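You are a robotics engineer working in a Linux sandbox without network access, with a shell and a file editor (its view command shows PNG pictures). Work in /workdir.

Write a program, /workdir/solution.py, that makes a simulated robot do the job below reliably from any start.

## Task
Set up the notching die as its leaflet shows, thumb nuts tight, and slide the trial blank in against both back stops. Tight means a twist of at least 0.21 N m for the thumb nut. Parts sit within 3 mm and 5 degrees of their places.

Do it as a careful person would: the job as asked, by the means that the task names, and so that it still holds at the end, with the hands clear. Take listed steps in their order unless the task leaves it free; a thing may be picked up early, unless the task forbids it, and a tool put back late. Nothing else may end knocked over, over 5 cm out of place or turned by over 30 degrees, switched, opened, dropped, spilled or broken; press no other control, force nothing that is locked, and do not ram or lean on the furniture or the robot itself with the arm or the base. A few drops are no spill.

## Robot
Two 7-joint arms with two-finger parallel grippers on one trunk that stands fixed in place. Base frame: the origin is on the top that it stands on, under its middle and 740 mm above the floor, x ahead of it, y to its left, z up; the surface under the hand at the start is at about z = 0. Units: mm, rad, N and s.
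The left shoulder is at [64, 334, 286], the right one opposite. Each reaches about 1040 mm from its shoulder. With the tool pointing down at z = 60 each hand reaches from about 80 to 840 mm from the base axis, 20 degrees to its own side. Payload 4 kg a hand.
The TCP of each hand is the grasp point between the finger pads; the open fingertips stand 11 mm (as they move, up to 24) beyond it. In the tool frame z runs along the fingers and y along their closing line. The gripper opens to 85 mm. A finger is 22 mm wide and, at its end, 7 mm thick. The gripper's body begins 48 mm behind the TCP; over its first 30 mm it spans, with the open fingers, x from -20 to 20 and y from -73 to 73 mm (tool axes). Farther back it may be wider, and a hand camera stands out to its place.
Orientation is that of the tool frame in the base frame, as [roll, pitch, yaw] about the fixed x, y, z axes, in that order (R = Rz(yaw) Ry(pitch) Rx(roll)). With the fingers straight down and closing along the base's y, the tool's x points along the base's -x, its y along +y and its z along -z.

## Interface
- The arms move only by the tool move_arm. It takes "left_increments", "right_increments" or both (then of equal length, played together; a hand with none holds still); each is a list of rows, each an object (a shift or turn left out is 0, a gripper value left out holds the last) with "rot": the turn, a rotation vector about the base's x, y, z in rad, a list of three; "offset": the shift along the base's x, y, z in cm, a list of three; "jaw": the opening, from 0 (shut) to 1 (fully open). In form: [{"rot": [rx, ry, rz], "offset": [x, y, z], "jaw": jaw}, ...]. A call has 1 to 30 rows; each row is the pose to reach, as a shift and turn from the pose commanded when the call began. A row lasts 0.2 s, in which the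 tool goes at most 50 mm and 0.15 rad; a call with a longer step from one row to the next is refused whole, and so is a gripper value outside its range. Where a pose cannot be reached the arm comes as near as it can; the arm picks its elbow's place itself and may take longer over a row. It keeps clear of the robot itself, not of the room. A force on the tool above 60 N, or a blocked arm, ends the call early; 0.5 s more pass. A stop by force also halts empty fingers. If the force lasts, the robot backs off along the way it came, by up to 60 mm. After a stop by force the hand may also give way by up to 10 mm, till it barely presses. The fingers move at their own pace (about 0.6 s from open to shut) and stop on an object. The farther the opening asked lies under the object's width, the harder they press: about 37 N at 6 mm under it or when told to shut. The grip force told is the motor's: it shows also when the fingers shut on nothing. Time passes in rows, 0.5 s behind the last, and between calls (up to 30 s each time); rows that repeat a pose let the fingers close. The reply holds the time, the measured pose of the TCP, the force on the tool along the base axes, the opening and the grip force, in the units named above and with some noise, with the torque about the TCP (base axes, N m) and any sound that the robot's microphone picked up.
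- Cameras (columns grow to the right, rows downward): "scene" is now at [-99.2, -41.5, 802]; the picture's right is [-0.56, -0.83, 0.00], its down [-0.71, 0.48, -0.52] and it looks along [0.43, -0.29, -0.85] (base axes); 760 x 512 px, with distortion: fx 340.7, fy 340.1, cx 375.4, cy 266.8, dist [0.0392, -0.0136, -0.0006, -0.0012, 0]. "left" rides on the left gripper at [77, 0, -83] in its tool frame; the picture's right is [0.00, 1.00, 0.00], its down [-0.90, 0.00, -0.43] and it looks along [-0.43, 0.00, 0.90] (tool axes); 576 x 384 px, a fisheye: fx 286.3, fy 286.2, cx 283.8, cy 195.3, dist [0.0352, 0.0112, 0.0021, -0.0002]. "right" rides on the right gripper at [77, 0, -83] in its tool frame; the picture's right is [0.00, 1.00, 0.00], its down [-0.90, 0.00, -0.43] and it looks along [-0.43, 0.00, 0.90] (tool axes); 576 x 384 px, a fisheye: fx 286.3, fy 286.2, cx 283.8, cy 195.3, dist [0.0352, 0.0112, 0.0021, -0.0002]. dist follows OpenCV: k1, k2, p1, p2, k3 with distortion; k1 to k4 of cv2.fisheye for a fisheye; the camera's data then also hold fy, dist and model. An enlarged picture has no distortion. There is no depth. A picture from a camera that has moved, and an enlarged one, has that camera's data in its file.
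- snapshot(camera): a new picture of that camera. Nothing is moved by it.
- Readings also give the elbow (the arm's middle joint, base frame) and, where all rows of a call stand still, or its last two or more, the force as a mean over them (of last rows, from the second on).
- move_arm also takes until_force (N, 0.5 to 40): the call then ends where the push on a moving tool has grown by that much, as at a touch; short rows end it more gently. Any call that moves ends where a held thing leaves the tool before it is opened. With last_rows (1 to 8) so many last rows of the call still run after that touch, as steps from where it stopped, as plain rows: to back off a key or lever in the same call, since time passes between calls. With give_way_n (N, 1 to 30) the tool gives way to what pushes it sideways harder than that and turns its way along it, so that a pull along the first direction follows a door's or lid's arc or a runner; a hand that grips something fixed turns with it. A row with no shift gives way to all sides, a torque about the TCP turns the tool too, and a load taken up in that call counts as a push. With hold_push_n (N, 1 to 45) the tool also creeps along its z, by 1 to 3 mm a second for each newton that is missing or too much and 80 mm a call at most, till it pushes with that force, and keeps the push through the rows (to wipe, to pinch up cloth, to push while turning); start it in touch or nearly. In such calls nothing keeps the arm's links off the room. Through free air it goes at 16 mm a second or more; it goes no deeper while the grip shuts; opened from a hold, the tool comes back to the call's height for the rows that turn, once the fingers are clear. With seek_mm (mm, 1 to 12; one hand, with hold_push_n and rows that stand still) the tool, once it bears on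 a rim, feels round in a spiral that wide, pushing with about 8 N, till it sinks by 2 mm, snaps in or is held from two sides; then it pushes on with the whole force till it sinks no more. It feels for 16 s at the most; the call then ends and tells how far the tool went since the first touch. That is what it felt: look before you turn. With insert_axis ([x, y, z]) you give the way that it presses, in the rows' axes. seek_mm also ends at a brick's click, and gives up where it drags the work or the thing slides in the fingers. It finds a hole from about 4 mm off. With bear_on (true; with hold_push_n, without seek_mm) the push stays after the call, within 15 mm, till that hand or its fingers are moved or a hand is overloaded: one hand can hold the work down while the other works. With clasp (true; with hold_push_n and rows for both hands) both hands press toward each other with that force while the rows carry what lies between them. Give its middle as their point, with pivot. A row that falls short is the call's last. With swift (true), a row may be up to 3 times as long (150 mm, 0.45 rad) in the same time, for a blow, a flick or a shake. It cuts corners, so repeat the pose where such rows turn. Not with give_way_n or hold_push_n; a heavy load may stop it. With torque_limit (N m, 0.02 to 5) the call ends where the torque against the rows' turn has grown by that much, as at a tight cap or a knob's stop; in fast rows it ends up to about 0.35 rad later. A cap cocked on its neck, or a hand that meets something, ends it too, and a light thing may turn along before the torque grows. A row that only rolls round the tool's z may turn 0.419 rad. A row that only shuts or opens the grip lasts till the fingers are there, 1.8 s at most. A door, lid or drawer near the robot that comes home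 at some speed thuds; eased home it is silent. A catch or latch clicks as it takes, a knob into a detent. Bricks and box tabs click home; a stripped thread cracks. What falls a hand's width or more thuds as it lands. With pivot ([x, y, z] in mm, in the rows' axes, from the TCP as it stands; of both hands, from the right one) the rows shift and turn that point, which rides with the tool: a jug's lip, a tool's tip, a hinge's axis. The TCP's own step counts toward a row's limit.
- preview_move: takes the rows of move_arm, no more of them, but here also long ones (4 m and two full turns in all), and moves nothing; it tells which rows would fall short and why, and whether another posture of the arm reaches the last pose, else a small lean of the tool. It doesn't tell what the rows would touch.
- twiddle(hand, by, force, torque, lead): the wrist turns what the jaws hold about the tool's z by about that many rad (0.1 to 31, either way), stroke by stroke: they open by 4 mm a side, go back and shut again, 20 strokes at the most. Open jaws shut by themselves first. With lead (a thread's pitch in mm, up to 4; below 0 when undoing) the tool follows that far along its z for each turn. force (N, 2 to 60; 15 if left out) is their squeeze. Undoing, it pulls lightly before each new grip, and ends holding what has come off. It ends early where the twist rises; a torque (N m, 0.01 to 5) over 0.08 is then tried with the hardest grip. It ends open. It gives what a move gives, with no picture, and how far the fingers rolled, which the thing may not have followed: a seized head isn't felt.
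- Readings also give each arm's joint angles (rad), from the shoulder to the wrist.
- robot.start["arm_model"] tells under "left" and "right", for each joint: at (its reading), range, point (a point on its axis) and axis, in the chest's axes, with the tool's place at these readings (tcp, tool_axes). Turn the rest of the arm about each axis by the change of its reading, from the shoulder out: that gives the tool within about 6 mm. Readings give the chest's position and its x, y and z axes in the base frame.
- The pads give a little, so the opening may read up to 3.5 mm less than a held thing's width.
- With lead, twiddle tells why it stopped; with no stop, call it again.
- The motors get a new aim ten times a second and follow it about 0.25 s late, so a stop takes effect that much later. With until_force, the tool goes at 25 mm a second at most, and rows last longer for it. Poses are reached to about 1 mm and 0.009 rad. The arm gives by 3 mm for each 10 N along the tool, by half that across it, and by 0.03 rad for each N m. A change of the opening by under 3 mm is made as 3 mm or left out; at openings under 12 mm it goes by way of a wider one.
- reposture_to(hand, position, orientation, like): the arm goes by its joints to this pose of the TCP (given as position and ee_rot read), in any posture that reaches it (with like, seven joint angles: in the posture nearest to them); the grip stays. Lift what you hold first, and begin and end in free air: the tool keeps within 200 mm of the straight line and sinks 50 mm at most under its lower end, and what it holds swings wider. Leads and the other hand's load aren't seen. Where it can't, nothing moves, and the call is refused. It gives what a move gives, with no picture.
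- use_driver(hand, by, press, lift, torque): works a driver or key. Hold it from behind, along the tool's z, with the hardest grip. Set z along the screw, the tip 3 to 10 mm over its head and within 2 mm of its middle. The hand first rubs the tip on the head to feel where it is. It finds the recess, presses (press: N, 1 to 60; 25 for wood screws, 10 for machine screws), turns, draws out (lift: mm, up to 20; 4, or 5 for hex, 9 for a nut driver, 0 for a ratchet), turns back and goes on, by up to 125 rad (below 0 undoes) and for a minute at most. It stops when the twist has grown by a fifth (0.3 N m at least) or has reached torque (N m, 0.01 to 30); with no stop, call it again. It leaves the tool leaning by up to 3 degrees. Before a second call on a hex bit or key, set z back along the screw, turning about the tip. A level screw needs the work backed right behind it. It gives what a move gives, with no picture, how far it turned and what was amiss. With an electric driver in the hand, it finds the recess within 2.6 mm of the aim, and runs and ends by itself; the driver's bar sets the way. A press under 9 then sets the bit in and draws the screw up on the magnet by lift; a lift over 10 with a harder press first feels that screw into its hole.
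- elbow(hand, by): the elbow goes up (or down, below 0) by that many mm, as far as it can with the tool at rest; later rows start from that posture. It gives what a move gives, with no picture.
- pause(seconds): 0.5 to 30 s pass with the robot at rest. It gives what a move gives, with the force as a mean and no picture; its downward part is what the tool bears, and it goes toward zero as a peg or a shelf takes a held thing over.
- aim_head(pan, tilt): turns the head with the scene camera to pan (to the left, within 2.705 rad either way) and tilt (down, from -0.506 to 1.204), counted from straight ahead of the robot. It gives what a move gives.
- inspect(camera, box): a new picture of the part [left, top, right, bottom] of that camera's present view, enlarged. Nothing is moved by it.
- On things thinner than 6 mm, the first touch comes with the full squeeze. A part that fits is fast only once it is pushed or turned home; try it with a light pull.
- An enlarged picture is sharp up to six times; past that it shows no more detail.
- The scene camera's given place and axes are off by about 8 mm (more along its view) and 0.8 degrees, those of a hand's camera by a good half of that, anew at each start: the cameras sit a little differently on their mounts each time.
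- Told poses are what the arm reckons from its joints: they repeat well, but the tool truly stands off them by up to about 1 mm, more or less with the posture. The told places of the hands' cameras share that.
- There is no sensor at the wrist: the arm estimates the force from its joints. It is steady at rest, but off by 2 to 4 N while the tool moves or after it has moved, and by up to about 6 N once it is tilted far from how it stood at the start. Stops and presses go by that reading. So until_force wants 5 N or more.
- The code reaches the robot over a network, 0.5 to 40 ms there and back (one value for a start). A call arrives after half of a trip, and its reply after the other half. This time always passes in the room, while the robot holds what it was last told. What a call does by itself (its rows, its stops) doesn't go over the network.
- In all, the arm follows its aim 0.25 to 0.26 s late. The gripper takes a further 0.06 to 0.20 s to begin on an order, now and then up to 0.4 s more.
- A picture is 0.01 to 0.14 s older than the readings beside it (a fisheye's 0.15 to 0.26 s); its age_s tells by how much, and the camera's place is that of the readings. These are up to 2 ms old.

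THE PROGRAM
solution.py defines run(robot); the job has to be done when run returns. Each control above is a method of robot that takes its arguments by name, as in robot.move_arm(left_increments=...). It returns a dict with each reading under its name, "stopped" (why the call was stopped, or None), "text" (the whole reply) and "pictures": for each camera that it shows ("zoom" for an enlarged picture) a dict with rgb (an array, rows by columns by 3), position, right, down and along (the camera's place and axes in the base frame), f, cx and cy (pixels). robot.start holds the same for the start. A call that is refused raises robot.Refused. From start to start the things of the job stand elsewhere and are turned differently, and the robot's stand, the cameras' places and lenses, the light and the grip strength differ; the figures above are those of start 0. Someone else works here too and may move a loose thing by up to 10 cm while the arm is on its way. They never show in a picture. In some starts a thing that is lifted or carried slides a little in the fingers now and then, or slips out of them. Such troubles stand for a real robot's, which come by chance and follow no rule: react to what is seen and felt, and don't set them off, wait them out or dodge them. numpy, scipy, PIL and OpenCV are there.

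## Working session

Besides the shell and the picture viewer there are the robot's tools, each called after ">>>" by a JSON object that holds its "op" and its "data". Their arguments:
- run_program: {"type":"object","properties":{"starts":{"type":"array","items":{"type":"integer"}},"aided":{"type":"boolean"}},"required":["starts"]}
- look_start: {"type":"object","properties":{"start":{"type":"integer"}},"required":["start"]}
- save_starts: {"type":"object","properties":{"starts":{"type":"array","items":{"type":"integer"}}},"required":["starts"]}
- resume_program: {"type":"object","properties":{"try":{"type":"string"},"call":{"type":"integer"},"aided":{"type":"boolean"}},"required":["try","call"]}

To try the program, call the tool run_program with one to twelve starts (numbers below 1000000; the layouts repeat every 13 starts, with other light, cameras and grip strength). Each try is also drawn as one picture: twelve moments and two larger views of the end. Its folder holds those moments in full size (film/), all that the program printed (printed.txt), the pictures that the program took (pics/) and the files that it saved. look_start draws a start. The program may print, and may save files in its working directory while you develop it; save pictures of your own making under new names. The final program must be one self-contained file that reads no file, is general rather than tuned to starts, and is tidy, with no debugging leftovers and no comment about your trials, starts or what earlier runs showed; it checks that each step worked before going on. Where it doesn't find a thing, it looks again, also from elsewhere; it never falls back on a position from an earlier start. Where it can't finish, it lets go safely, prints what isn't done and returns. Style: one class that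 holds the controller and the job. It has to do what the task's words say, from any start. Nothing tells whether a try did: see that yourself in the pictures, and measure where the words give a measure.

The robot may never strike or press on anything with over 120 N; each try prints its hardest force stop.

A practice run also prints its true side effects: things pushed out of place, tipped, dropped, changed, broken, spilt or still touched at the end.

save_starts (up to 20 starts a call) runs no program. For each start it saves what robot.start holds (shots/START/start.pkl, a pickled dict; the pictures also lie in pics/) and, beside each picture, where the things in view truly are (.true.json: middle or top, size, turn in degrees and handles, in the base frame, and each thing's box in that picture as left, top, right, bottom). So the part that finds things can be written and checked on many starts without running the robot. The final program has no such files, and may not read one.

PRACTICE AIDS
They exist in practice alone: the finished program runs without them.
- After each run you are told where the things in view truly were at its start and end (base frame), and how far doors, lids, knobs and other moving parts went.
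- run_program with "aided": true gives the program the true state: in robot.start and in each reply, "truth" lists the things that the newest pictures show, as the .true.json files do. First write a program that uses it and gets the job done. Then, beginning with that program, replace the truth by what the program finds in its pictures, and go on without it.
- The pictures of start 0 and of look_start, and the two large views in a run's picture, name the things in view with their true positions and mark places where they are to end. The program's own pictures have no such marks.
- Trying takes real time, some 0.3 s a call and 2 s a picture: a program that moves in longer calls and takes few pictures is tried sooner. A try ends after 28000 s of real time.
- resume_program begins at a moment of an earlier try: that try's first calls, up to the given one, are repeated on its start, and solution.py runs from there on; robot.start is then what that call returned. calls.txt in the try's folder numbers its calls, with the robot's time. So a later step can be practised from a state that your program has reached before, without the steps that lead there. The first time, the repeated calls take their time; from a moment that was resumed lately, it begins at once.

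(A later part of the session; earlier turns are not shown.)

```bash
cd /workdir; sed -n 1,500p dev/p3_cls.py
```

```text
# ---------------------------------------------------------------------------- controller and job

AIR = 16.0
STRIDE = np.array([1, 1, 1, 1, 1, 1, 0.5])
ROUNDS, TRIES = 40, 10
AWKWARD = 9.0
DRAG_FORCE = 28
TWIST, TIGHT = 0.35, 0.26
PLACES = np.array([(-200, -330), (120, -330), (120, 0), (120, 330), (-200, 330), (-200, 0)])
MOUNT_ERROR = np.array([4, 4, 7, 0.007, 0.007, 0.007])
DIE_BODIES = len(SHAPES["die"].bodies)
LEAFLET_WIDTH, LEAFLET_TOP, LEAFLET_LEAN = 420, 275, 0.3
WORK_WIDTH = 1240


def loose_thing(kind, pose, match, doubt):
    """A part as it was sighted; failed lists the tool poses in which it was tried before."""
    return SimpleNamespace(kind=kind, pose=pose, match=match, doubt=doubt, loose=True, failed=[])


def tried(thing, tool):
    """How often a thing was reached for in about this way."""
    return sum(sum(np.divide(apart(tool, failed), (15, 0.25))) < 1 for failed in thing.failed)


class DieSetter:
    """Finds the die and its parts and puts them together, with whichever arm suits each step.

    A step that did not work raises RuntimeError and is tried again; LookupError ends the job.
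    """

    def __init__(self, robot):
        self.robot, self.readings = robot, dict(robot.start)
        chest, axes = np.array(self.readings["chest position"]), np.array(self.readings["chest axes"])
        self.shoulder = {}
        for hand in HANDS:
            foot, hinge = self.readings["arm_model"][hand]["point"][:2]
            self.shoulder[hand] = chest + np.array([foot[0], foot[1], hinge[2]]) @ axes
        self.mishaps = (RuntimeError, robot.Refused)
        self.mount = {}
        self.offset = {hand: np.zeros(3) for hand in HANDS}
        self.refused = {hand: [] for hand in HANDS}
        self.dead_ends = {hand: [] for hand in HANDS}
        self.active = None
        self.die = None
        self.things = []
        self.mistakes = []
        self.last_seen = {}
        self.fallen = set()
        self.drags = 0
        self.eyes = []
        self.load = None
        self.stand = None
        self.fed = False
        self.undone = [f"setting the {kind}s" for kind in STEPS] + ["tightening the nuts", "sliding the blank in"]
        self.mat = np.zeros(GRID.shape[:2], bool)
        self.stuff = np.zeros(GRID.shape[:2], bool)
        self.barred = np.zeros(GRID.shape[:2], bool)
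        self.map_obstacles()

    # ------------------------------------------------------------------ readings and plain moves

    def command(self, control, **arguments):
        """Calls one of the robot's controls; returns why it was stopped, or None."""
        self.readings.update(getattr(self.robot, control)(**arguments))
        stopped = self.readings["stopped"]
        if self.load and ("left the tool" in (stopped or "") or not self.holding(self.load)):
            raise RuntimeError(f"the {self.load.thing.kind} slipped")
        return stopped

    def tool(self, hand):
        spin = Rotation.from_euler("xyz", self.readings[f"{hand}_ee_rot"]).as_rotvec()
        return shift(*(self.readings[f"{hand}_position"] + self.offset[hand])) @ turn(spin)

    def joints(self, hand):
        return SIGNS[hand] * self.readings[f"{hand}_joint angles"]

    def opening(self, hand):
        return int(np.clip(round(self.readings[f"{hand}_opening"]), 0, OPEN))

    def carries(self, hand):
        return self.load is not None and self.load.hand == hand

    def nearer_hand(self, pose=None):
        """The hand whose arm stands nearer to a pose, by default to the die."""
        place = (self.die if pose is None else pose)[:3, 3]
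        return min(HANDS, key=lambda hand: np.linalg.norm(self.shoulder[hand] - place))

    def rows(self, hand, poses, opening=None):
        start, rows = self.tool(hand), []
        for pose in poses:
            vector = difference(start, pose)
            rows.append({"offset": (vector[:3] / 10).tolist(), "rot": vector[3:].tolist()})
            if opening is not None:
                rows[-1]["jaw"] = float(opening / OPEN)
        return {f"{hand}_increments": rows}

    def follow(self, hand, poses, step=48.0, rest=0, opening=None, **options):
        """Leads the tool through poses, at most step mm a row; returns why it was stopped."""
        poses = list(poses) + [poses[-1]] * rest
        while poses:
            path = [self.tool(hand)]
            for pose in poses:
                start, vector = path[-1], difference(path[-1], pose)
                length, angle = apart(start, pose)
                count = int(max(length / step, angle / 0.14)) + 1
                path += [advanced(start, vector * k / count) for k in range(1, count + 1)]
            stopped = self.command("move_arm", **self.rows(hand, path[1:22], opening), **options)
            if stopped:
                return stopped
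            if apart(self.tool(hand), path[:22][-1])[0] > 25:
                return "the arm fell short"
            poses = path[22:]
        return None

    def move(self, hand, *poses, **options):
        """Like follow, for free air, where nothing may stop the tool.

        Rows count from the commanded pose, which lies beyond the tool's while that presses on
        something. What is left over from such a start is made up for.
        """
        stopped = self.follow(hand, poses, **options)
        if not stopped and apart(self.tool(hand), poses[-1])[0] > 2.5:
            stopped = self.follow(hand, poses[-1:], **options)
        length, angle = apart(self.tool(hand), poses[-1])
        if stopped or length > 4 or angle > 0.05:
            raise RuntimeError(f"the {hand} hand did not get through: {stopped or 'it fell short'}")

    def meets(self, hand, goal, step, force=9):
        """Feels its way to a pose; tells whether it met something. As friction can feign a touch, it has to repeat."""
        places = [np.full(3, np.inf)]
        while self.follow(hand, [goal], step=step, rest=1, until_force=force):
            places.append(self.tool(hand)[:3, 3])
            if np.linalg.norm(places[-1] - places[-2]) < 3 or len(places) > 4:
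                return apart(self.tool(hand), goal)[0] > 1.5
        return False

    def reposture(self, hand, joints):
        """Goes to a posture by the joints; returns False if the robot refuses to."""
        tool = forward(self.shoulder[hand], joints)[2]
        angles = Rotation.from_matrix(tool[:3, :3]).as_euler("xyz")
        try:
            stopped = self.command("reposture_to", hand=hand, position=(tool[:3, 3] - self.offset[hand]).tolist(),
                                   orientation=angles.tolist(), like=(SIGNS[hand] * joints).tolist())
        except self.robot.Refused:
            return False
        if stopped:
            raise RuntimeError(f"the {hand} arm did not get through: {stopped}")
        return True

    # ------------------------------------------------------------------ keeping clear

    def map_obstacles(self):
        """Reads from the bench map its near edge, the wall, and distances from clutter, bulky things and leaflets."""
        x, middle = GRID[..., 0], 330 if self.die is None else self.die[0, 3]
        self.stuff &= ~self.mat & ~footprint(self.bodies(), 4)
        unknown = ~largest(broad(self.mat | footprint(self.bodies(), 12), 26))
        self.leaflets = np.logical_or.accumulate(broad(unknown & (x > middle + 110), 56), axis=0) | self.barred
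        bulky = broad(unknown & (x > middle - 100), 56)
        fall = self.mat[:-5].mean(1) - self.mat[5:].mean(1)
        self.wall = max(middle + 340, x[(fall * (x[5:, 0] > middle + 340)).argmax(), 0])
        self.edge = x[2 + (fall * (x[5:, 0] < 0)).argmin(), 0]
        self.barriers = [(distance_to(self.stuff & (x > self.edge + 12)) - CELL / 2, HOLDER_TOP, 0),
                         (distance_to(bulky), 110, 0), (distance_to(self.leaflets) - 10, LEAFLET_TOP, LEAFLET_LEAN)]

    def bar_leaflets(self):
        """Notes for good where the leaflets stand, since their print may pass for the mat in a close picture."""
        x, y = (GRID - self.die[:2, 3]).transpose(2, 0, 1)
        depth = (self.leaflets & (x < 340) & (abs(y) < LEAFLET_WIDTH)).mean(0)
        middle = y[0, ndimage.uniform_filter1d(depth, int(LEAFLET_WIDTH / CELL)).argmax()]
        filled = ndimage.maximum_filter1d(self.leaflets, int(200 / CELL), axis=1)
        self.barred = filled & (abs(y - middle) < LEAFLET_WIDTH / 2) | self.leaflets & (abs(y) > WORK_WIDTH / 2 - 100)
        self.things = [thing for thing in self.things if self.in_bounds(thing.pose)]
        self.map_obstacles()

    def leaflet(self):
        """The leaflet that stands behind the die, as a body, if it was seen."""
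        foot = GRID[largest(self.barred & (abs(GRID[..., 1] - self.die[1, 3]) < LEAFLET_WIDTH))]
        if not len(foot):
            return []
        foot = rectangle(*np.percentile(foot, (1, 99), axis=0).T.flat)
        return [solid([(x + LEAFLET_LEAN * z, y, z) for (x, y), z in product(foot, (0, LEAFLET_TOP))])]

    def in_bounds(self, pose):
        """Whether a part of the job could lie there."""
        x, y = place = pose[:2, 3]
        return x > self.edge + 25 and abs(y - self.die[1, 3]) < WORK_WIDTH / 2 and not self.barred[cells(place)]

    def bodies(self, without=None):
        """The solid bodies of the die and of all known things that are not in a hand."""
        found = [] if self.die is None else placed(SHAPES["die"].bodies, self.die)
        for thing in self.things:
            if thing is not without and not (self.load and thing is self.load.thing):
                found += placed(SHAPES[thing.kind].bodies, thing.pose)
        return found

    def canopies(self, without):
        """The pose of the blank while it overhangs its stand, so that nothing can be lifted from under it."""
        return [blank.pose for blank in self.loose("blank")
                if on_stand(blank.pose) and blank is not without and not (self.load and blank is self.load.thing)]

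    def surroundings(self, hand, without=None, other=None):
        """What an arm has to keep clear of. The other arm is in a given posture, holds something, or is parked."""
        mate, bodies = HANDS[hand == "left"], self.bodies(without)
        for pose in self.canopies(without):
            bodies.append(prism(moved(pose, SHAPES["blank"].bodies[0].corners)[:, :2], 0, STAND_TOP))
        if other is None and self.carries(mate):
            other = self.joints(mate)
            bodies += placed(SHAPES[self.load.thing.kind].bodies, self.tool(mate) @ inverse(self.load.grip))
        joints = self.parked(mate) if other is None else other
        tool = forward(self.shoulder[mate], joints)[2]
        robot = TRUNK + links(self.shoulder[mate], joints)
        robot.append((moved(tool, (20, 0, -110)), moved(tool, (0, 0, -50)), 85))
        return SimpleNamespace(bodies=bodies, robot=robot)

    def room(self, hand, joints, around, opening, load=None, floor=None):
        """The least gap that a posture leaves, less a reserve for the arm and for the robot itself.

        load holds points of a carried thing in the tool frame; floor is the height to stay above.
        """
        tool = forward(self.shoulder[hand], joints)[2]
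        column, upper, fore, wrist = links(self.shoulder[hand], joints)
        local = gripper(opening).points[::1 if floor is None else 3]
        local = local if load is None else np.vstack([local, load])
        arm = np.vstack([np.linspace(start, end, 8) for start, end, _ in (fore, wrist)])
        points = np.vstack([moved(tool, local), arm])
        radii = np.r_[np.zeros(len(local)), np.full(len(arm), fore[2])]
        gaps = np.maximum(points[:, 2], self.edge - points[:, 0])
        gaps[:len(local)] += np.where(local[:, 2] < -30, -3, 99)
        if floor is not None:
            gaps = np.minimum(gaps, points[:, 2] - floor)
        gaps = np.minimum(gaps, self.wall - 10 - points[:, 0])
        for distance, height, lean in self.barriers:
            beside = distance[cells(points - lean * points[:, 2:] * X)]
            gaps = np.minimum(gaps, np.maximum(beside, points[:, 2] - height))
        low, high = points.min(0), points.max(0)
        for body in around.bodies:
            if np.linalg.norm(body.middle.clip(low, high) - body.middle) < body.reach + 75:
                gaps = np.minimum(gaps, (points @ body.planes[:, :3].T + body.planes[:, 3]).max(1))
        gaps[len(local):] -= 10
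        for start, end, radius in around.robot + [column]:
            gaps = np.minimum(gaps, segment_distance(points, start, end) - radius - 12)
        own = np.r_[:len(local), len(local) + 10:len(points)]
        gaps[own] = np.minimum(gaps[own], segment_distance(points[own], *upper[:2]) - upper[2] - 12)
        return (gaps - radii).min()

    def nearest(self, hand, tool, joints):
        """The posture for a tool pose that lies nearest to a given one, or None if it is far."""
        options = postures(self.shoulder[hand], tool)
        best = min(options, key=lambda q: np.linalg.norm(q - joints), default=None)
        return best if best is not None and abs(best - joints).max() < 1.2 else None

    def route(self, hand, start, goal, around, opening, load, effort=1500):
        """Postures that lead to a goal through free air when the joints go straight between them, or None."""
        def room(joints):
            return self.room(hand, joints, around, opening, load, floor=30)

        def free(joints):
            return (excess(joints, 0.03) <= excess(start, 0.03)
                    and all(abs(joints - q).max() > 0.2 for q in self.refused[hand])
                    and room(joints) >= min(air, *(gap - 2 + air * np.linalg.norm(joints - q) for q, gap in ends)))

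        ends, air, hints = [(joints, room(joints)) for joints in (start, goal)], AIR, []
        for joints in (start, goal):
            lifted = joints
            for rise in (60, 140, 220, 300):
                lifted = self.nearest(hand, shift(z=rise) @ forward(self.shoulder[hand], joints)[2], lifted)
                if lifted is None:
                    break
                hints.append(lifted)
            for lean, bend in ((0.1, 1.6), (-0.3, 1.75)):
                hints += [np.r_[joints[0], lean, 0, bend, wrist] for wrist in
                          (joints[4:], *((0, np.pi - lean - bend, roll) for roll in (start[6], goal[6])))]
        chain = shortest([start, goal] + list(filter(free, hints)), free)
        for air in (AIR, AIR / 2):
            chain = chain or explored(start, goal, hints, free, effort // 2)
        return chain

    def access(self, hand, joints, around, opening, load):
        """A cost for the way from a posture out to the parked one; infinite if none is found."""
        outside = np.r_[self.parked(hand)[:6], joints[6]]
        for cost, effort in ((0, 0), (2.5, 300)):
            if self.route(hand, joints, outside, around, opening, load, effort):
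                return cost
        return np.inf

    def travel(self, hand, goal, opening=None):
        """Takes an arm to a posture through free air, once the other arm is out of the way."""
        if not self.carries(HANDS[hand == "left"]):
            self.park(HANDS[hand == "left"])
        self.go(hand, goal, opening)

    def go(self, hand, goal, opening=None):
        """Takes an arm to a posture, by another way wherever the robot refuses one."""
        mate, self.active = HANDS[hand == "left"], hand
        load = cargo(self.load.thing.kind, self.load.grip) if self.carries(hand) else None
        around = self.surroundings(hand, other=None if self.carries(mate) else self.joints(mate))
        self.refused[hand].clear()
        for stride in (1.3, 0.5, 0.5, 0.3, 0.3):
            route = self.route(hand, self.joints(hand), goal, around, self.opening(hand), load)
            if route is None:
                break
            steps = [joints for start, end in zip(route, route[1:]) for joints in
                     np.linspace(start, end, int((abs(end - start) * STRIDE).max() / stride) + 2)[1:]]
            refused = next((joints for joints in steps if not self.reposture(hand, joints)), None)
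            if refused is None or abs(self.joints(hand) - goal).max() < 0.35:
                return self.move(hand, forward(self.shoulder[hand], goal)[2], rest=1, opening=opening)
            if stride < 1 and min(abs(refused - end).max() for end in (goal, self.joints(hand))) > 0.25:
                self.refused[hand].append(refused)
        self.dead_ends[hand].append(goal)
        raise RuntimeError(f"the {hand} arm finds no free way")

    def shunned(self, hand, joints):
        """A cost for postures like those to which no way was found before."""
        return 3 * sum(abs(joints - end).max() < 0.4 for end in self.dead_ends[hand])

    def parked(self, hand):
        """The posture of an arm that is turned aside, high above the bench."""
        side = np.sign(self.shoulder[hand][1])
        return np.array([1.65 * side, 0.08, 0, 1.64, 0, 1.42, self.joints(hand)[6].clip(-2.5, 2.5)])

    def park(self, hand):
        if abs(self.joints(hand) - self.parked(hand)).max() > 0.25:
            self.go(hand, self.parked(hand))

    # ------------------------------------------------------------------ looking

    def picture(self, camera, box):
        self.command("inspect", camera=camera, box=[int(edge) for edge in box])
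        view = make_view(self.readings["pictures"]["zoom"], self.mount.get(camera, np.eye(4)))
        robot = TRUNK[:3] + [link for hand in HANDS for link in links(self.shoulder[hand], self.joints(hand))
                             [:2 if hand == camera else 4]]
        view.screens = [rod(start, end, radius + 8) for start, end, radius in robot]
        for hand in HANDS:
            if hand == camera:
                tool = view.told @ inverse(CAMERA)
                self.offset[hand] = tool[:3, 3] - self.readings[f"{hand}_position"]
            view.screens += placed(gripper(self.opening(hand)).bodies, self.tool(hand))
        return view

    def look(self, hand, point, half):
        """An enlarged picture from a hand's camera of what lies within half mm of a point."""
        lens = self.robot.start["pictures"][hand]
        size = np.array(lens["rgb"].shape[1::-1])
        local = moved(inverse(self.tool(hand) @ CAMERA @ self.mount.get(hand, np.eye(4))), point)
        aside = np.hypot(*local[:2]) + 1e-6
        centre = (lens["cx"], lens["cy"]) + lens["f"] * np.arctan2(aside, local[2]) * local[:2] / aside
        reach = min(lens["f"] * np.arctan(half / np.linalg.norm(local)), size[1] / 2)
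        centre = centre.clip(reach, size - reach)
        return self.picture(hand, np.r_[centre - reach, centre + reach])

    def look_from_afar(self, point, distance, half, earlier=(), hands=None):
        """Takes a hand to where it has a clear view of a point, unlike the earlier views, and looks."""
        options = []
        for hand, yaw, tilt in product(hands or self.mount, YAWS, (0, 0.3, -0.3, 0.6)):
            upright = turn(Z, yaw) @ turn(Y, tilt) @ DOWN
            sight = moved(upright @ CAMERA @ turn(X, 0.2), (0, 0, distance))
            tool = shift(*(point - sight)) @ upright
            for joints in postures(self.shoulder[hand], tool, [0])[:1]:
                alike = [apart(eye, tool @ CAMERA) for eye in earlier]
                cost = (0.3 * np.linalg.norm(joints - self.joints(hand)) + strain(joints) + abs(tilt)
                        + 2 * (hand != self.active) + self.shunned(hand, joints)
                        + sum(4 * np.exp(-(length / 400) ** 2 - (angle / 1.1) ** 2) for length, angle in alike))
                options.append((cost, hand, joints, moved(tool, CAMERA[:3, 3])))
        ring = point + np.c_[circle(0, 0, half / 2, 8), np.zeros(8)]
        robot = [rod(*link) for hand in HANDS for link in
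                 links(self.shoulder[hand], self.joints(hand))[:4 if self.carries(hand) else 1]]
        robot += [rod(*part) for part in TRUNK[:3]]
        options.sort(key=lambda option: option[0] + 3 * hidden(ring, option[3], robot, 0).mean())
        for _, hand, joints, _ in options:
            if self.room(hand, joints, self.surroundings(hand), int(OPEN), floor=30) > AIR:
                self.travel(hand, joints, OPEN)
                return self.look(hand, point, half)
        raise RuntimeError("no hand can get a view of the place")

    def find_die(self):
        """Finds the die with the head's camera and makes sure of it with a hand's."""
        height, width = self.robot.start["pictures"]["scene"]["rgb"].shape[:2]
        for pan in (None, 0.0, -0.8, 0.8):
            if pan is not None:
                for hand in HANDS:
                    self.park(hand)
                self.command("aim_head", pan=pan, tilt=1.0)
                self.command("pause", seconds=0.5)
            view = self.picture("scene", (0, 0, width, height))
            shown = ~silhouette(view, view.screens, 0)
            for pose in patches(view, "die", colours(view, shown), shown, 0.28)[:2]:
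                if self.calibrate(self.nearer_hand(pose), pose):
                    return True
        raise RuntimeError("the die was not found")

    def calibrate(self, hand, rough):
        """Measures the die and how a hand's camera is mounted, from three sides."""
        earlier, views, poses = [], [], []
        for side in (0, 1, -1, 0, 1, -1):
            distance, half = (310, 240) if side else (420, 330)
            view = self.look_from_afar(moved(rough, (0, 95 * side, SHOE_TOP)), distance, half, earlier, [hand])
            earlier.append(view.eye)
            shown = ~silhouette(view, view.screens, 4)
            found = patches(view, "die", colours(view, shown), shown, 0.45)
            if not found and not views:
                return False
            if found:
                pose, share = align([view], "die", found[0], (5, 5, 3, 0.01, 0.01, 0.04))
                rough = pose if share > 0.7 or not views else rough
                if share > 0.7:
                    views.append(view)
                    poses.append(pose)
            if len(views) == 3:
                break
        if len(views) < 3:
            return False
        self.fit_mount(hand, views, poses, rough if self.die is None else self.die)
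        for view in views:
            view.eye = view.told @ self.mount[hand]
            self.take_in(view)
        return True

    def fit_mount(self, hand, views, dies, known):
        """Finds the camera's mount and the die's pose that best explain where pictures show the die and the fingers."""
        def miss(view, kind, seen, pose, mount):
            points = SHAPES[kind].edges[::5, :3]
            expected = view.eye @ inverse(view.told @ mount) @ pose
            pixels = project(view, moved(expected, points)) - project(view, moved(seen, points))
            return pixels.ravel() / np.sqrt(len(points))

        def misfit(values):
            mount, die = nudge(values[:6]), shift(*values[6:8]) @ turn(Z, values[8])
            kept = (values[6:] - first[6:]) * (30, 30, 9000) * (self.die is not None)
            return np.concatenate([3 * miss(view, "die", seen, die, mount) for view, seen in zip(views, dies)]
                                  + [miss(view, "fingers", seen, tool, mount) for view, seen, tool in fingers]
                                  + [values[:6] / MOUNT_ERROR, kept])

        fingers = []
        for view in views:
            tool, bare = view.told @ inverse(CAMERA), SimpleNamespace(**{**vars(view), "screens": []})
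            seen, share = align([bare], "fingers", tool, (5, 5, 9, 0, 0, 0), frame=view.told @ shift(z=120))
            if share > 0.75:
                fingers.append((view, seen, tool))
        first = np.r_[np.zeros(6), known[:2, 3], heading(known[:3, 0])]
        fit = least_squares(misfit, first, x_scale="jac")
        self.mount[hand] = nudge(fit.x[:6])
        self.die = shift(*fit.x[6:8]) @ turn(Z, fit.x[8])

    def take_in(self, view):
        """Brings the list of loose things and the bench map up to date with a picture."""
        fixed = placed(SHAPES["die"].bodies, self.die)
        for thing in self.things:
            if not thing.loose:
                fixed += placed(SHAPES[thing.kind].bodies, thing.pose)
        shown = ~silhouette(view, view.screens, 4) & ~silhouette(view, fixed, 2)
        if shown.mean() < 0.05:
            return
        layers = colours(view, shown)
        seen = overhead(view, shown, 0) > 0.99
        green = seen & (overhead(view, layers["mat"], 0) > 0.5)
        mat = broad(green, 10)
        for thing in [thing for thing in self.things if thing.loose]:
            form, eye = SHAPES[thing.kind], view.eye[:3, 3]
            rays = moved(thing.pose, 0.4 * form.middle + 0.6 * form.edges[:, :3]) - eye
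            if mat[cells(eye - rays * eye[2] / np.minimum(rays[:, 2:], -1))].mean() > 0.85:
                self.forget(thing)
        for kind, pose, match in sightings(view, layers, shown, fixed, self.fallen):
            self.note(kind, pose, match, apart(view.eye, pose)[0])
        for thing in self.loose("stop"):
            if seen[cells(thing.pose[:3, 3])] and hollow(view, centre("stop", thing.pose)):
                self.dismiss(thing)
        explained = overhead(view, silhouette(view, self.bodies(), 5), 0) > 0
        self.mat |= mat
        self.stuff |= broad(seen & ~green & ~explained, 6)
        self.map_obstacles()

    def knows(self, thing):
        return any(thing is other for other in self.things)

    def forget(self, thing):
        self.things = [other for other in self.things if other is not thing]
        self.last_seen[thing.kind] = thing.pose[:2, 3]

    def lose(self, thing):
        """Notes that a thing has fallen, and may now lie anyhow."""
        self.forget(thing)
        self.fallen.add(thing.kind)

    def dismiss(self, thing):
        """Strikes off something that was taken for a part by mistake. A fallen part gets a second look there."""
        if thing.kind in self.fallen and not any(overlap(*other, thing.kind, thing.pose) for other in self.mistakes):
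            self.forget(thing)
        self.things = [other for other in self.things if other is not thing]
        self.mistakes.append((thing.kind, thing.pose))

    def note(self, kind, pose, match, distance):
        """Lists a sighted thing, unless something at its place was seen better before."""
        doubt = distance / match ** 2
        if not self.in_bounds(pose):
            return
        rivals = [thing for thing in self.things if thing.loose and overlap(thing.kind, thing.pose, kind, pose)]
        if any(overlap(*mistake, kind, pose) for mistake in self.mistakes if distance > 300):
```

```bash
cd /workdir; sed -n 501,975p dev/p3_cls.py
```

```text
            return
        for thing in rivals:
            unmoved = np.linalg.norm(centre(thing.kind, thing.pose) - centre(kind, pose)) < 12
            if thing.doubt < doubt and (unmoved or thing.kind != kind):
                return
        same = next((thing for thing in rivals if thing.kind == kind), None)
        for thing in rivals:
            if thing is not same:
                self.forget(thing)
        if same is None:
            self.things.append(loose_thing(kind, pose, match, doubt))
            return
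        reversed_ = kind in ("gauge", "blank") and pose[:3, 0] @ same.pose[:3, 0] < 0
        same.pose, same.doubt, same.match = pose @ turn(Z, np.pi * reversed_), doubt, match

    def survey(self, places, distance, kind=None, wanted=99):
        """Looks at places on the bench, from new sides if a kind is sought, till enough of it is known."""
        views = []
        for x, y in places:
            if len(self.loose(kind)) < wanted:
                earlier = self.eyes if kind else ()
                views.append(self.look_from_afar(np.array([x, y, 0]), distance, 300, earlier))
                self.eyes.append(views[-1].eye)
                self.take_in(views[-1])
        return views

    def seek(self, kind, place, views):
        """Lists a fallen part near a place that leans on something or lies on it, if several pictures agree."""
        def vacant(pose):
            return all(np.linalg.norm(centre(kind, pose) - centre(kind, thing.pose)) > 10
                       for thing in self.things if thing.kind == kind)

        bodies = self.bodies()
        painted = [(body, "yellow" if body.middle[2] < SHOE_TOP else "pale") for body in bodies[:DIE_BODIES]]
        painted += [(body, LOOKS[thing.kind].colour) for thing in self.things if thing.kind in LOOKS
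                    for body in placed(SHAPES[thing.kind].bodies, thing.pose)]
        points = np.moveaxis(np.mgrid[-240:240:VOXEL, -240:240:VOXEL, 0:150:VOXEL], 0, -1) + (*place, 0)
        layers = [(view, oddities(view, kind, painted, self.leaflet())) for view in views]
        votes = np.mean([sample(layer, project(view, points.reshape(len(points), -1, 3))) for view, layer in layers], 0)
        votes = votes.reshape(points.shape[:3]) - 2 * self.barred[cells(points)].T
        heights = np.max([footprint([body], 0) * body.corners[:, 2].max() for body in bodies if body.reach > 25], 0)
        poses = fallen_poses(kind, points, votes, heights) + fallen_poses(kind, points, votes, 0 * heights)[:12]
        seats = filter(vacant, (self.die @ seat for seat in STEPS.get(kind, [])))
        poses += [shift(z=rise) @ seat for seat, rise in product(seats, (6, 18))]
        for pose, share in sorted((refined(views, kind, pose, bodies) for pose in poses), key=lambda fit: -fit[1]):
            if (share > 0.75 and vacant(pose) and self.in_bounds(pose)
                    and np.mean([contrast(*layer, kind, pose) for layer in layers]) > 0.1):
                self.things.append(loose_thing(kind, pose, share, 200))
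                return self.map_obstacles()

    def loose(self, kind):
        """The loose things of a kind, the surest first."""
        return sorted((thing for thing in self.things if thing.loose and thing.kind == kind),
                      key=lambda thing: -thing.match)

    def find(self, kind, wanted=1):
        """The loose things of a kind. Looks round the place where one went missing, and all over if none is known."""
        if kind in self.last_seen:
            self.search(kind, self.last_seen.pop(kind), min(wanted, len(self.loose(kind)) + 1))
        for places, distance in ((PLACES, 400), (0.6 * PLACES, 330), (1.4 * PLACES, 400), (0.8 * PLACES[::-1], 330)):
            self.survey(self.die[:2, 3] + places, distance, kind, 1)
            if not self.loose(kind):
                self.mistakes.clear()
                self.fallen.add(kind)
                self.search(kind, self.die[:2, 3], 1)
        if not self.loose(kind):
            raise LookupError(f"no {kind} was found")
        return self.loose(kind)

    def search(self, kind, place, wanted):
        views = self.survey(3 * [place], 340, kind, wanted)
        if len(self.loose(kind)) < wanted and kind in self.fallen:
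            self.seek(kind, place, views)

    def free_bench(self, thing):
        """The distance of each cell of the bench map from all that is neither bare mat nor that thing."""
        own = footprint(placed(SHAPES[thing.kind].bodies, thing.pose), 14) & ~self.stuff
        gaps = ~broad(~(self.mat | own), 8)
        return distance_to(~gaps | self.stuff | footprint(self.bodies(thing), 0))

    def free_spots(self, thing):
        """Poses in which a thing could rest nearby with room all round; tumbled only if it can then be righted."""
        kind, around = thing.kind, {hand: self.surroundings(hand, thing) for hand in HANDS}
        room = self.free_bench(thing) > SHAPES[kind].size.max() / 2 + 35
        room &= (GRID[..., 0] > (100 if self.load else 230)) & (abs(GRID[..., 1] - self.die[1, 3]) < 420)
        if self.load:
            room &= abs(np.linalg.norm(GRID - self.shoulder[self.load.hand][:2], axis=2) - 460) < 180
        for tool in thing.failed:
            room &= np.linalg.norm(GRID - tool[:2, 3], axis=2) > 60
        away, places = np.linalg.norm(GRID - thing.pose[:2, 3], axis=2), []
        while room.any() and len(places) < 6:
            places.append(shift(*GRID[room][away[room].argmin()]))
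            room &= np.linalg.norm(GRID - places[-1][:2, 3], axis=2) > 90
        rests = TOPPLING[kind] if kind in TOPPLING and lying(thing.pose) else [np.eye(4)]
        spots = [place @ turn(Z, yaw) @ rest for place, yaw, rest in product(places, YAWS[::3], rests)]
        for rest in TUMBLED.get(kind, []):
            if rest[2, 2] > thing.pose[2, 2] - 0.5 and (kind in ROUND or on_end(rest) <= on_end(thing.pose)):
                yaws = YAWS[::2] if lying(rest) else [0]
                poses = [place @ turn(Z, yaw) @ rest for place, yaw in product(places, yaws)]
                costs = np.array([self.pinching_cost(kind, pose, around) for pose in poses])
                spots += [poses[k] for k in costs.argsort()[:8] if costs[k] < costs.min() + 1]
        return spots

    # ------------------------------------------------------------------ planning

    def way(self, hand, stations, around):
        """Cost and first posture of a short way through stations (tool pose, opening, load), or None."""
        for last in postures(self.shoulder[hand], stations[-1][0])[:3]:
            joints, least, effort = last, np.inf, strain(last)
            for tool, opening, load in reversed(stations):
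                joints = self.nearest(hand, tool, joints)
                least = -1 if joints is None else min(least, self.room(hand, joints, around, opening, load))
                if least < 0.8:
                    break
            else:
                cost = (effort + strain(joints)) / 3 + 2 * max(0, 1 - least / 9) + self.shunned(hand, joints)
                return SimpleNamespace(cost=cost, joints=joints, last=last, gap=least)
        return None

    def plan_put(self, hand, kind, grip, width, seats, around):
        """The best way to set a held thing on one of the seats, or None."""
        best = None
        for index, seat, tool in placings(kind, grip, width, seats):
            cost = np.arccos(-tool[2, 2].clip(-1, 1)) ** 2 + 6 * (1 - seat[2, 2])
            if best and cost > best.cost:
                continue
            rise = FREE_ABOVE[kind] + 6 - seat[2, 3] if on_die(seat) else 20
            opening = int(width + 8)
            stations = [(shift(z=rise + 45) @ tool, opening, cargo(kind, grip)),
                        (shift(z=rise) @ tool, opening, None), (shift(z=rise / 2) @ tool, opening, None),
                        (tool, opening, None)]
            way = self.way(hand, stations, around)
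            if way:
                way.cost += cost + 0.1 * abs(way.joints[6])
                if best is None or way.cost < best.cost:
                    best = SimpleNamespace(**vars(way), index=index, seat=seat, rise=rise)
        return best

    def ways_out(self, thing, tool):
        """Paths, each with its cost, on which a tool can take a thing up; the empty tool comes the same way.

        A thing that lies by the shoe or by the blank may first have to be drawn out sideways.
        """
        outline = moved(thing.pose, SHAPES[thing.kind].edges[:, :3])
        covers = [(pose, (75, 108)) for pose in self.canopies(thing)] + [(self.die, (120, 175))]
        near = [pose for pose, half in covers if (abs(moved(inverse(pose), outline)[:, :2]) < half).all(1).any()]
        low = outline[:, 2].min()
        rise = 20 + (30 * bool(near) if low < 20 else max(0, STUD_TOP - 14 - low))
        outward = tool[:2, 0] / np.linalg.norm(tool[:2, 0])
        outward *= np.sign(outward @ (thing.pose - (near or [self.die])[0])[:2, 3])
        for length in (0, 14, 30, 55) if near and low < 20 else (0,):
            drawn = shift(*(length * outward), 0.8 * (length > 0)) @ tool
            lifted = shift(z=rise) @ drawn
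            yield length / 60, [tool, drawn, lifted, lifted @ shift(z=-85)]

    def plan_pick(self, thing, seats):
        """The best way to take a thing so that it can be set on one of the seats, or None."""
        best, kind, puts = None, thing.kind, {}
        around = {hand: self.surroundings(hand, thing) for hand in HANDS}
        for (cost, grip, width), hand in product(grasps(kind, thing.pose), self.mount):
            tool, load, ways = thing.pose @ grip, cargo(kind, grip), []
            cost += 1.2 * (hand != self.active) + 3 * tried(thing, tool)
            limit, shut = best.cost if best else np.inf, (tool, int(width), None)
            if cost >= limit or not next(placings(kind, grip, width, seats), None):
                continue
            if not self.way(hand, [(tool, int(width + 8), None), shut], around[hand]):
                continue
            for (effort, path), (extra, spare) in product(self.ways_out(thing, tool), ((0, 18), (0.7, 8))):
                if cost + effort + extra >= min([limit] + [way.cost for way in ways]):
                    continue
                (_, drawn, lifted, hover), opening = path, int(width + spare)
                aloft = [hover, lifted @ shift(z=-40), lifted @ shift(z=-15), lifted]
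                aloft += [] if on_die(thing.pose) else [(lifted + drawn) / 2]
                way = self.way(hand, [(pose, opening, load) for pose in aloft]
                               + [(drawn, opening, None), (tool, opening, None), shut], around[hand])
                if way:
                    way.cost += cost + effort + extra + 3 * max(0, 1 - way.gap / 4)
                    ways.append(SimpleNamespace(**vars(way), thing=thing, hand=hand, grip=grip, width=width,
                                                opening=opening, path=path))
            way = min(ways, key=lambda way: way.cost, default=None)
            if way is None or way.cost >= limit:
                continue
            key = hand, *(inverse(grip)[:, 2:] if kind in ROUND else grip).round(2).flat
            if key not in puts:
                puts[key] = self.plan_put(hand, kind, grip, width, seats, around[hand])
            way.cost += (puts[key].cost if puts[key] else np.inf) + 0.08 * abs(way.joints - self.joints(hand)).max()
            best = way if way.cost < limit else best
        return best

    # ------------------------------------------------------------------ taking and setting down

    def set_jaws(self, hand, opening):
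        self.follow(hand, [self.tool(hand)], opening=opening)

    def holding(self, load):
        opening, force = self.readings[f"{load.hand}_opening"], self.readings[f"{load.hand}_grasp_force"]
        return max(0.35, load.width - 4.5) < opening < load.width + 2.5 and force > 10

    def pick(self, plan):
        """Takes a thing as planned. Returns False, with nothing touched, if it lies otherwise."""
        thing, hand, kind = plan.thing, plan.hand, plan.thing.kind
        self.travel(hand, plan.joints, plan.opening)
        planned, half = thing.pose, SHAPES[kind].size.max() / 2
        views = [self.look(hand, centre(kind, thing.pose), half + 85)]
        self.take_in(views[0])
        if not self.knows(thing):
            return False
        tip = (on_die(planned) or abs(planned[2, :3]).max() < 0.999) / half
        spin = 3 / half * (kind not in ROUND or lying(planned))
        spread = (2, 2, 2.5 if kind == "stop" or tip else 0.5, tip, tip, spin)
        for near in (False, True):
            tool, drawn, lifted, hover = thing.pose @ inverse(planned) @ plan.path
            if near:
                thing.failed.append(tool)
                self.move(hand, lifted @ shift(z=-20), rest=2)
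                views.append(self.look(hand, centre(kind, thing.pose), max(half + 20, 55)))
            pose, share = align(views, kind, thing.pose, spread, self.bodies(thing))
            if near and share < 0.75:
                newest = align(views[1:], kind, thing.pose, spread, self.bodies(thing))
                pose, share = newest if newest[1] > share - 0.1 or share < 0.65 else (pose, share)
            if share < 0.55:
                self.move(hand, hover)
                self.dismiss(thing)
                return False
            thing.pose = pose
            length, angle = misplaced(kind, pose, planned)
            if not near and (length > np.clip(plan.gap - 1.5, 1.2, 3) or angle > 0.06):
                return False
        tool, drawn, lifted, hover = thing.pose @ inverse(planned) @ plan.path
        self.move(hand, lifted)
        if not any(self.meets(hand, goal, 3.5) for goal in (drawn, tool) if apart(self.tool(hand), goal)[0] > 1.5):
            self.set_jaws(hand, 0)
        grip = inverse(thing.pose) @ self.tool(hand)
        load = SimpleNamespace(thing=thing, hand=hand, width=plan.width, grip=grip, first_grip=grip)
        if not self.holding(load):
            self.set_jaws(hand, plan.opening)
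            self.move(hand, shift(*drawn[:2, 3] - self.tool(hand)[:2, 3]) @ self.tool(hand), lifted, hover, step=15)
            raise RuntimeError(f"the {kind} was not gripped")
        self.load = load
        if self.follow(hand, [drawn, lifted], step=5, until_force=25):
            self.follow(hand, [drawn], step=5, until_force=12)
            self.let_go(70)
            raise RuntimeError(f"the {kind} is caught under something")
        self.mat |= footprint(placed(SHAPES[kind].bodies, thing.pose), 0) & ~self.stuff
        self.move(hand, hover, step=25)
        return True

    def set_aside(self, spots):
        """Sets the load down on the bench, at one of some spots."""
        load, hand = self.load, self.load.hand
        plan = self.plan_put(hand, load.thing.kind, load.grip, load.width, spots, self.surroundings(hand))
        if plan is None:
            raise RuntimeError(f"there is no place to set the {load.thing.kind} down")
        self.travel(hand, plan.joints)
        tool = seating(load.thing.kind, plan.seat, load.grip, load.width)
        self.move(hand, shift(z=plan.rise) @ tool, step=20)
        self.follow(hand, [shift(z=-1) @ tool], step=3, rest=1, until_force=8)
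        self.let_go(60)

    def slides(self, thing):
        """Paths on which a thing can slide over free bench, each with its cost, the easiest first."""
        free = (self.free_bench(thing) > 0) | footprint(placed(SHAPES[thing.kind].bodies, thing.pose), 3)
        for pose in self.canopies(thing):
            stands = [body for end in (STAND, STAND @ shift(-2 * STAND[0, 3])) for body in
                      placed(SHAPES["stand"].bodies, pose @ end)]
            free |= footprint(placed(SHAPES["blank"].bodies, pose), 9) & ~footprint(stands, 0)
        room = leeway(thing.kind, thing.pose, free)
        total, previous = sliding(room, thing.pose)
        away = np.linalg.norm(COARSE - thing.pose[:2, 3], axis=2)
        goals = (np.indices(room.shape) % np.where(away < 60, 2, 4) == 0).all(0) & (away > 9) & (away < 280)
        for goal in sorted(np.flatnonzero(goals & (room > 3)), key=lambda cell: total[cell]):
            way = trail(previous, goal)
            if room.flat[way].min() > -5:
                yield total[goal] / 40, shifts(way, thing.pose)

    def plan_drag(self, thing):
        """The best way to slide a thing, with the fingertips on its top, to where it can be pinched."""
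        kind, around, presses, best = thing.kind, {hand: self.surroundings(hand, thing) for hand in HANDS}, [], None
        for (cost, tool, opening), hand in product(pressings(kind, thing.pose), self.mount):
            stations = [(shift(z=20) @ tool @ shift(z=-80), opening, None), (shift(z=12) @ tool, opening, None),
                        (tool, opening, None)]
            way = len(presses) < 40 and self.way(hand, stations, around[hand])
            if way:
                presses.append((cost + way.cost, hand, stations, way.joints))
        presses = sorted(presses, key=lambda press: press[0])[:12]
        for cost, path in self.slides(thing) if presses else ():
            if best and cost + presses[0][0] > best.cost:
                break
            cost += self.pinching_cost(kind, shift(*path[-1]) @ thing.pose, around)
            for effort, hand, stations, joints in presses:
                total = cost + effort
                if total >= (best.cost if best else np.inf):
                    break
                (hover, opening, _), _, (tool, _, _) = stations
                along = [(shift(*point) @ tool, opening, None) for point in path]
                if self.way(hand, stations + along + [(shift(*path[-1]) @ hover, opening, None)], around[hand]):
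                    best = SimpleNamespace(cost=total, hand=hand, joints=joints, tool=tool, opening=opening, path=path)
        return best

    def pinching_cost(self, kind, pose, around):
        """How hard it would be to take a thing if it lay in some pose, and so that it can then be righted."""
        tilts = TILTS[[0, 3, 4]] if pose[2, 2] > 0.7 else TILTS[5:]
        for tilt, hand in product(tilts, self.mount):
            useful = [grasp for grasp in grasps(kind, pose, [tilt]) if grasp[1][2, 2] < -0.5 or not lying(pose)]
            for cost, grip, width in useful[:2]:
                lifted, opening = shift(z=30) @ pose @ grip, int(width + 18)
                stations = [(tool, opening, cargo(kind, grip)) for tool in (lifted @ shift(z=-85), lifted)]
                way = self.way(hand, stations + [(pose @ grip, opening, None)], around[hand])
                if way:
                    return 2 * cost + 1.5 * way.cost
        return np.inf

    def drag(self, thing, plan):
        hand, planned = plan.hand, thing.pose
        self.travel(hand, plan.joints, plan.opening)
        hover = self.tool(hand)
        self.take_in(self.look(hand, centre(thing.kind, planned), 160))
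        if not self.knows(thing) or misplaced(thing.kind, thing.pose, planned)[0] > 6:
            return
        self.move(hand, shift(z=12) @ plan.tool, step=20)
        stopped = self.follow(hand, [shift(z=-6) @ plan.tool], step=3, until_force=6)
        start, self.drags = self.tool(hand), self.drags + 1
        if stopped:
            self.follow(hand, 6 * [start] + [shift(*point) @ start for point in plan.path], rest=1,
                        step=3 + np.linalg.norm(plan.path[-1]) / 50, hold_push_n=DRAG_FORCE, insert_axis=[0, 0, -1])
        slid = shift(*(self.tool(hand) - start)[:2, 3])
        self.follow(hand, [shift(z=15) @ self.tool(hand)], step=5)
        thing.pose, thing.doubt = slid @ planned, np.inf
        self.move(hand, slid @ hover, step=20, rest=2)
        self.take_in(self.look(hand, centre(thing.kind, thing.pose), 160))

    def bring_out(self, thing):
        """Looks closer at a thing that cannot be taken for its seat and, if that is all, moves it."""
        if thing.doubt > 330:
            views = self.survey(2 * [thing.pose[:2, 3]], 260, thing.kind)
            thing.doubt, spread = min(thing.doubt, 330), (3, 3, 1, 0.02, 0.02, 0.08)
            if self.knows(thing) and align(views, thing.kind, thing.pose, spread, self.bodies(thing))[1] < 0.72:
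                self.dismiss(thing)
            return
        if thing.kind == "insert" and thing.pose[2, 2] < 0.7:
            around = {hand: self.surroundings(hand, thing) for hand in HANDS}
            either_face = thing.pose, thing.pose @ shift(z=SHAPES["insert"].size[2]) @ turn(X, np.pi)
            thing.pose = min(either_face, key=lambda pose: (self.pinching_cost("insert", pose, around), -pose[2, 1]))
        spots = self.free_spots(thing)
        plan = self.plan_pick(thing, spots)
        slidable = thing.kind != "stop" or lying(thing.pose)
        slide = slidable and (plan is None or plan.cost > AWKWARD + 3 * self.drags) and self.plan_drag(thing)
        if slide:
            return self.drag(thing, slide)
        if plan:
            return self.pick(plan) and self.set_aside(spots)
        self.dismiss(thing)
        raise RuntimeError(f"the {thing.kind} cannot be reached")

    def let_go(self, rise):
        """Opens the fingers, notes where that leaves the load, and lifts the hand away."""
        load, self.load = self.load, None
        load.thing.pose, load.thing.doubt = self.tool(load.hand) @ inverse(load.grip), np.inf
        self.set_jaws(load.hand, min(load.width + 9, OPEN))
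        self.move(load.hand, shift(z=rise) @ self.tool(load.hand), step=15, rest=2)

    def see_load(self, view):
        """Measures how the load sits between the fingers; unless it has slid, starting from how it was taken."""
        load = self.load
        tool = self.tool(load.hand)
        pads, taken = tool @ shift(z=fingertip(load.width) - 6), tool @ inverse(load.first_grip)
        near, far = (align([view], load.thing.kind, taken, spread, frame=pads)
                     for spread in ((1.5, 0.5, 1.5, 0.008, 0.03, 0.008), (6, 1.2, 6, 0.008, 0.12, 0.008)))
        pose, share = far if far[1] > near[1] + 0.08 else near
        if share < 0.55:
            raise RuntimeError(f"the {load.thing.kind} is not seen in the fingers")
        load.grip = inverse(pose) @ tool
        if max(np.divide(apart(pose, taken), (2, 0.03))) > 1:
            load.first_grip = load.grip
        return pose

    def see_die(self, view, screens=()):
        """The die's pose as one picture has it, so that the camera's errors cancel out."""
        screens = self.bodies()[DIE_BODIES:] + list(screens)
        die, share = align([view], "die", self.die, (1, 1, 1, 0, 0, 0.004), screens)
        return die if share > 0.6 else self.die

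    def line_up(self, seat, heights):
        """Holds the load over a seat on the die, measuring both in one picture; returns the seat as seen."""
        load, kind = self.load, self.load.thing.kind
        local = inverse(self.die) @ seat
        for number, rise in enumerate(heights + 3 * heights[-1:]):
            self.move(load.hand, shift(z=rise) @ seat @ load.grip, step=20, rest=2)
            view = self.look(load.hand, moved(seat, (0, 0, rise - 10)), max(SHAPES[kind].size[0] / 2 + 25, 75))
            held = self.see_load(view)
            seat = self.see_die(view, placed(SHAPES[kind].bodies, held)) @ local
            length, angle = misplaced(kind, held, shift(0, 0, held[2, 3] - seat[2, 3]) @ seat)
            if angle > 0.25:
                raise RuntimeError(f"the {kind} has turned in the fingers")
            if number >= len(heights) - 1 and length < 0.6 and angle < 0.02:
                break
        return seat

    def put(self, seats):
        """Sets the load on one of the seats and checks it there; returns that seat's number."""
        load, kind, hand = self.load, self.load.thing.kind, self.load.hand
        plan = self.plan_put(hand, kind, load.grip, load.width, seats, self.surroundings(hand))
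        if plan is None:
            raise RuntimeError(f"the {kind} cannot be set down as it is held")
        self.travel(hand, plan.joints)
        heights = [plan.rise + 35, plan.rise]
        for attempt in range(3):
            seat = self.line_up(plan.seat, heights[attempt > 0:])
            tool = seating(kind, seat, load.grip, load.width)
            self.follow(hand, [shift(z=-0.8) @ tool], step=2.5, rest=1, until_force=10 + 3 * attempt)
            if attempt and self.tool(hand)[2, 3] > tool[2, 3] + 2.5:
                self.follow(hand, [self.tool(hand)], rest=2, hold_push_n=12, seek_mm=3, insert_axis=[0, 0, -1])
            *aside, short = difference(tool, self.tool(hand))[:3]
            if short < 2.5 and np.hypot(*aside) < 5:
                break
            self.move(hand, shift(z=plan.rise - short) @ self.tool(hand), step=6)
        else:
            raise RuntimeError(f"the {kind} does not go onto its seat")
        self.let_go(plan.rise + 25)
        view = self.look(hand, centre(kind, plan.seat), max(SHAPES[kind].size.max() / 2 + 30, 75))
        if not self.seated(load.thing, plan.seat, view):
            raise RuntimeError(f"the {kind} does not sit on its seat")
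        return plan.index

    def seated(self, thing, seat, view=None):
        """Whether pictures show a thing on its seat; if it is not even near, it counts as lost.

        A stop that is cocked in its hole can look right from one side, so it has to be seen from two.
        """
        kind, eyes, wanted = thing.kind, [], 1 + (thing.kind == "stop")
        spread = (1, 1, 1.5, 0.015, 0.015, 0 if kind in ROUND else 3 / SHAPES[kind].size.max())
        for _ in range(wanted + 1):
            view = view or self.look_from_afar(centre(kind, seat), 190, 105, eyes)
            die = self.see_die(view)
            pose, share = align([view], kind, die @ inverse(self.die) @ seat, spread, self.bodies(thing))
            thing.pose = self.die @ inverse(die) @ pose
            length, angle = misplaced(kind, thing.pose, seat)
            wanted -= share > 0.6 and length < 2.5 and angle < 0.05
            if not wanted:
                thing.loose = False
                return True
            eyes, view = eyes + [view.eye], None
        if share < 0.6:
            self.lose(thing)
        return False

    def tighten(self, nut):
        """Turns a thumb nut down until its twist rises, and checks that it has come down."""
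        hand, width = self.active, SHAPES["nut"].size[1]
        around = self.surroundings(hand, nut)
        for _ in range(3):
            spot = shift(*nut.pose[:2, 3], max(nut.pose[2, 3], STRIPPER_TOP + 3) + 3 + fingertip(width))
            tool = spot @ turn(Z, heading(spot[:3, 3] - self.shoulder[hand])) @ DOWN
            way = self.way(hand, [(shift(z=60) @ tool, 44, None), (tool, 44, None)], around)
            if way is None:
                raise RuntimeError("the nut cannot be reached from above")
            self.travel(hand, way.joints, 44)
            nut.pose = align([self.look(hand, centre("nut", nut.pose), 50)], "nut", nut.pose,
                             (1, 1, 0.5, 0, 0, 0), around.bodies)[0]
            tool[:2, 3] = nut.pose[:2, 3]
            self.move(hand, shift(z=25) @ tool)
            self.follow(hand, [tool], step=4, until_force=10)
            for _ in range(6):
                stopped = self.command("twiddle", hand=hand, by=31, force=15, torque=TWIST, lead=1.25) or ""
                if stopped:
                    break
            slipped_at = re.search(r"about ([\d.]+) N m", stopped)
            tight = float(slipped_at[1]) > TIGHT if slipped_at else "twist" in stopped
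            self.move(hand, shift(z=60) @ self.tool(hand), step=15, rest=2)
            view = self.look(hand, centre("nut", nut.pose), 50)
            down = shift(*nut.pose[:2, 3], STRIPPER_TOP + 2)
            nut.pose, share = align([view], "nut", down, (0.4, 0.4, 3, 0, 0, 0), around.bodies)
            if tight and share > 0.5 and nut.pose[2, 3] < STRIPPER_TOP + 3.5:
                return True
        raise RuntimeError("the nut does not come tight")
```

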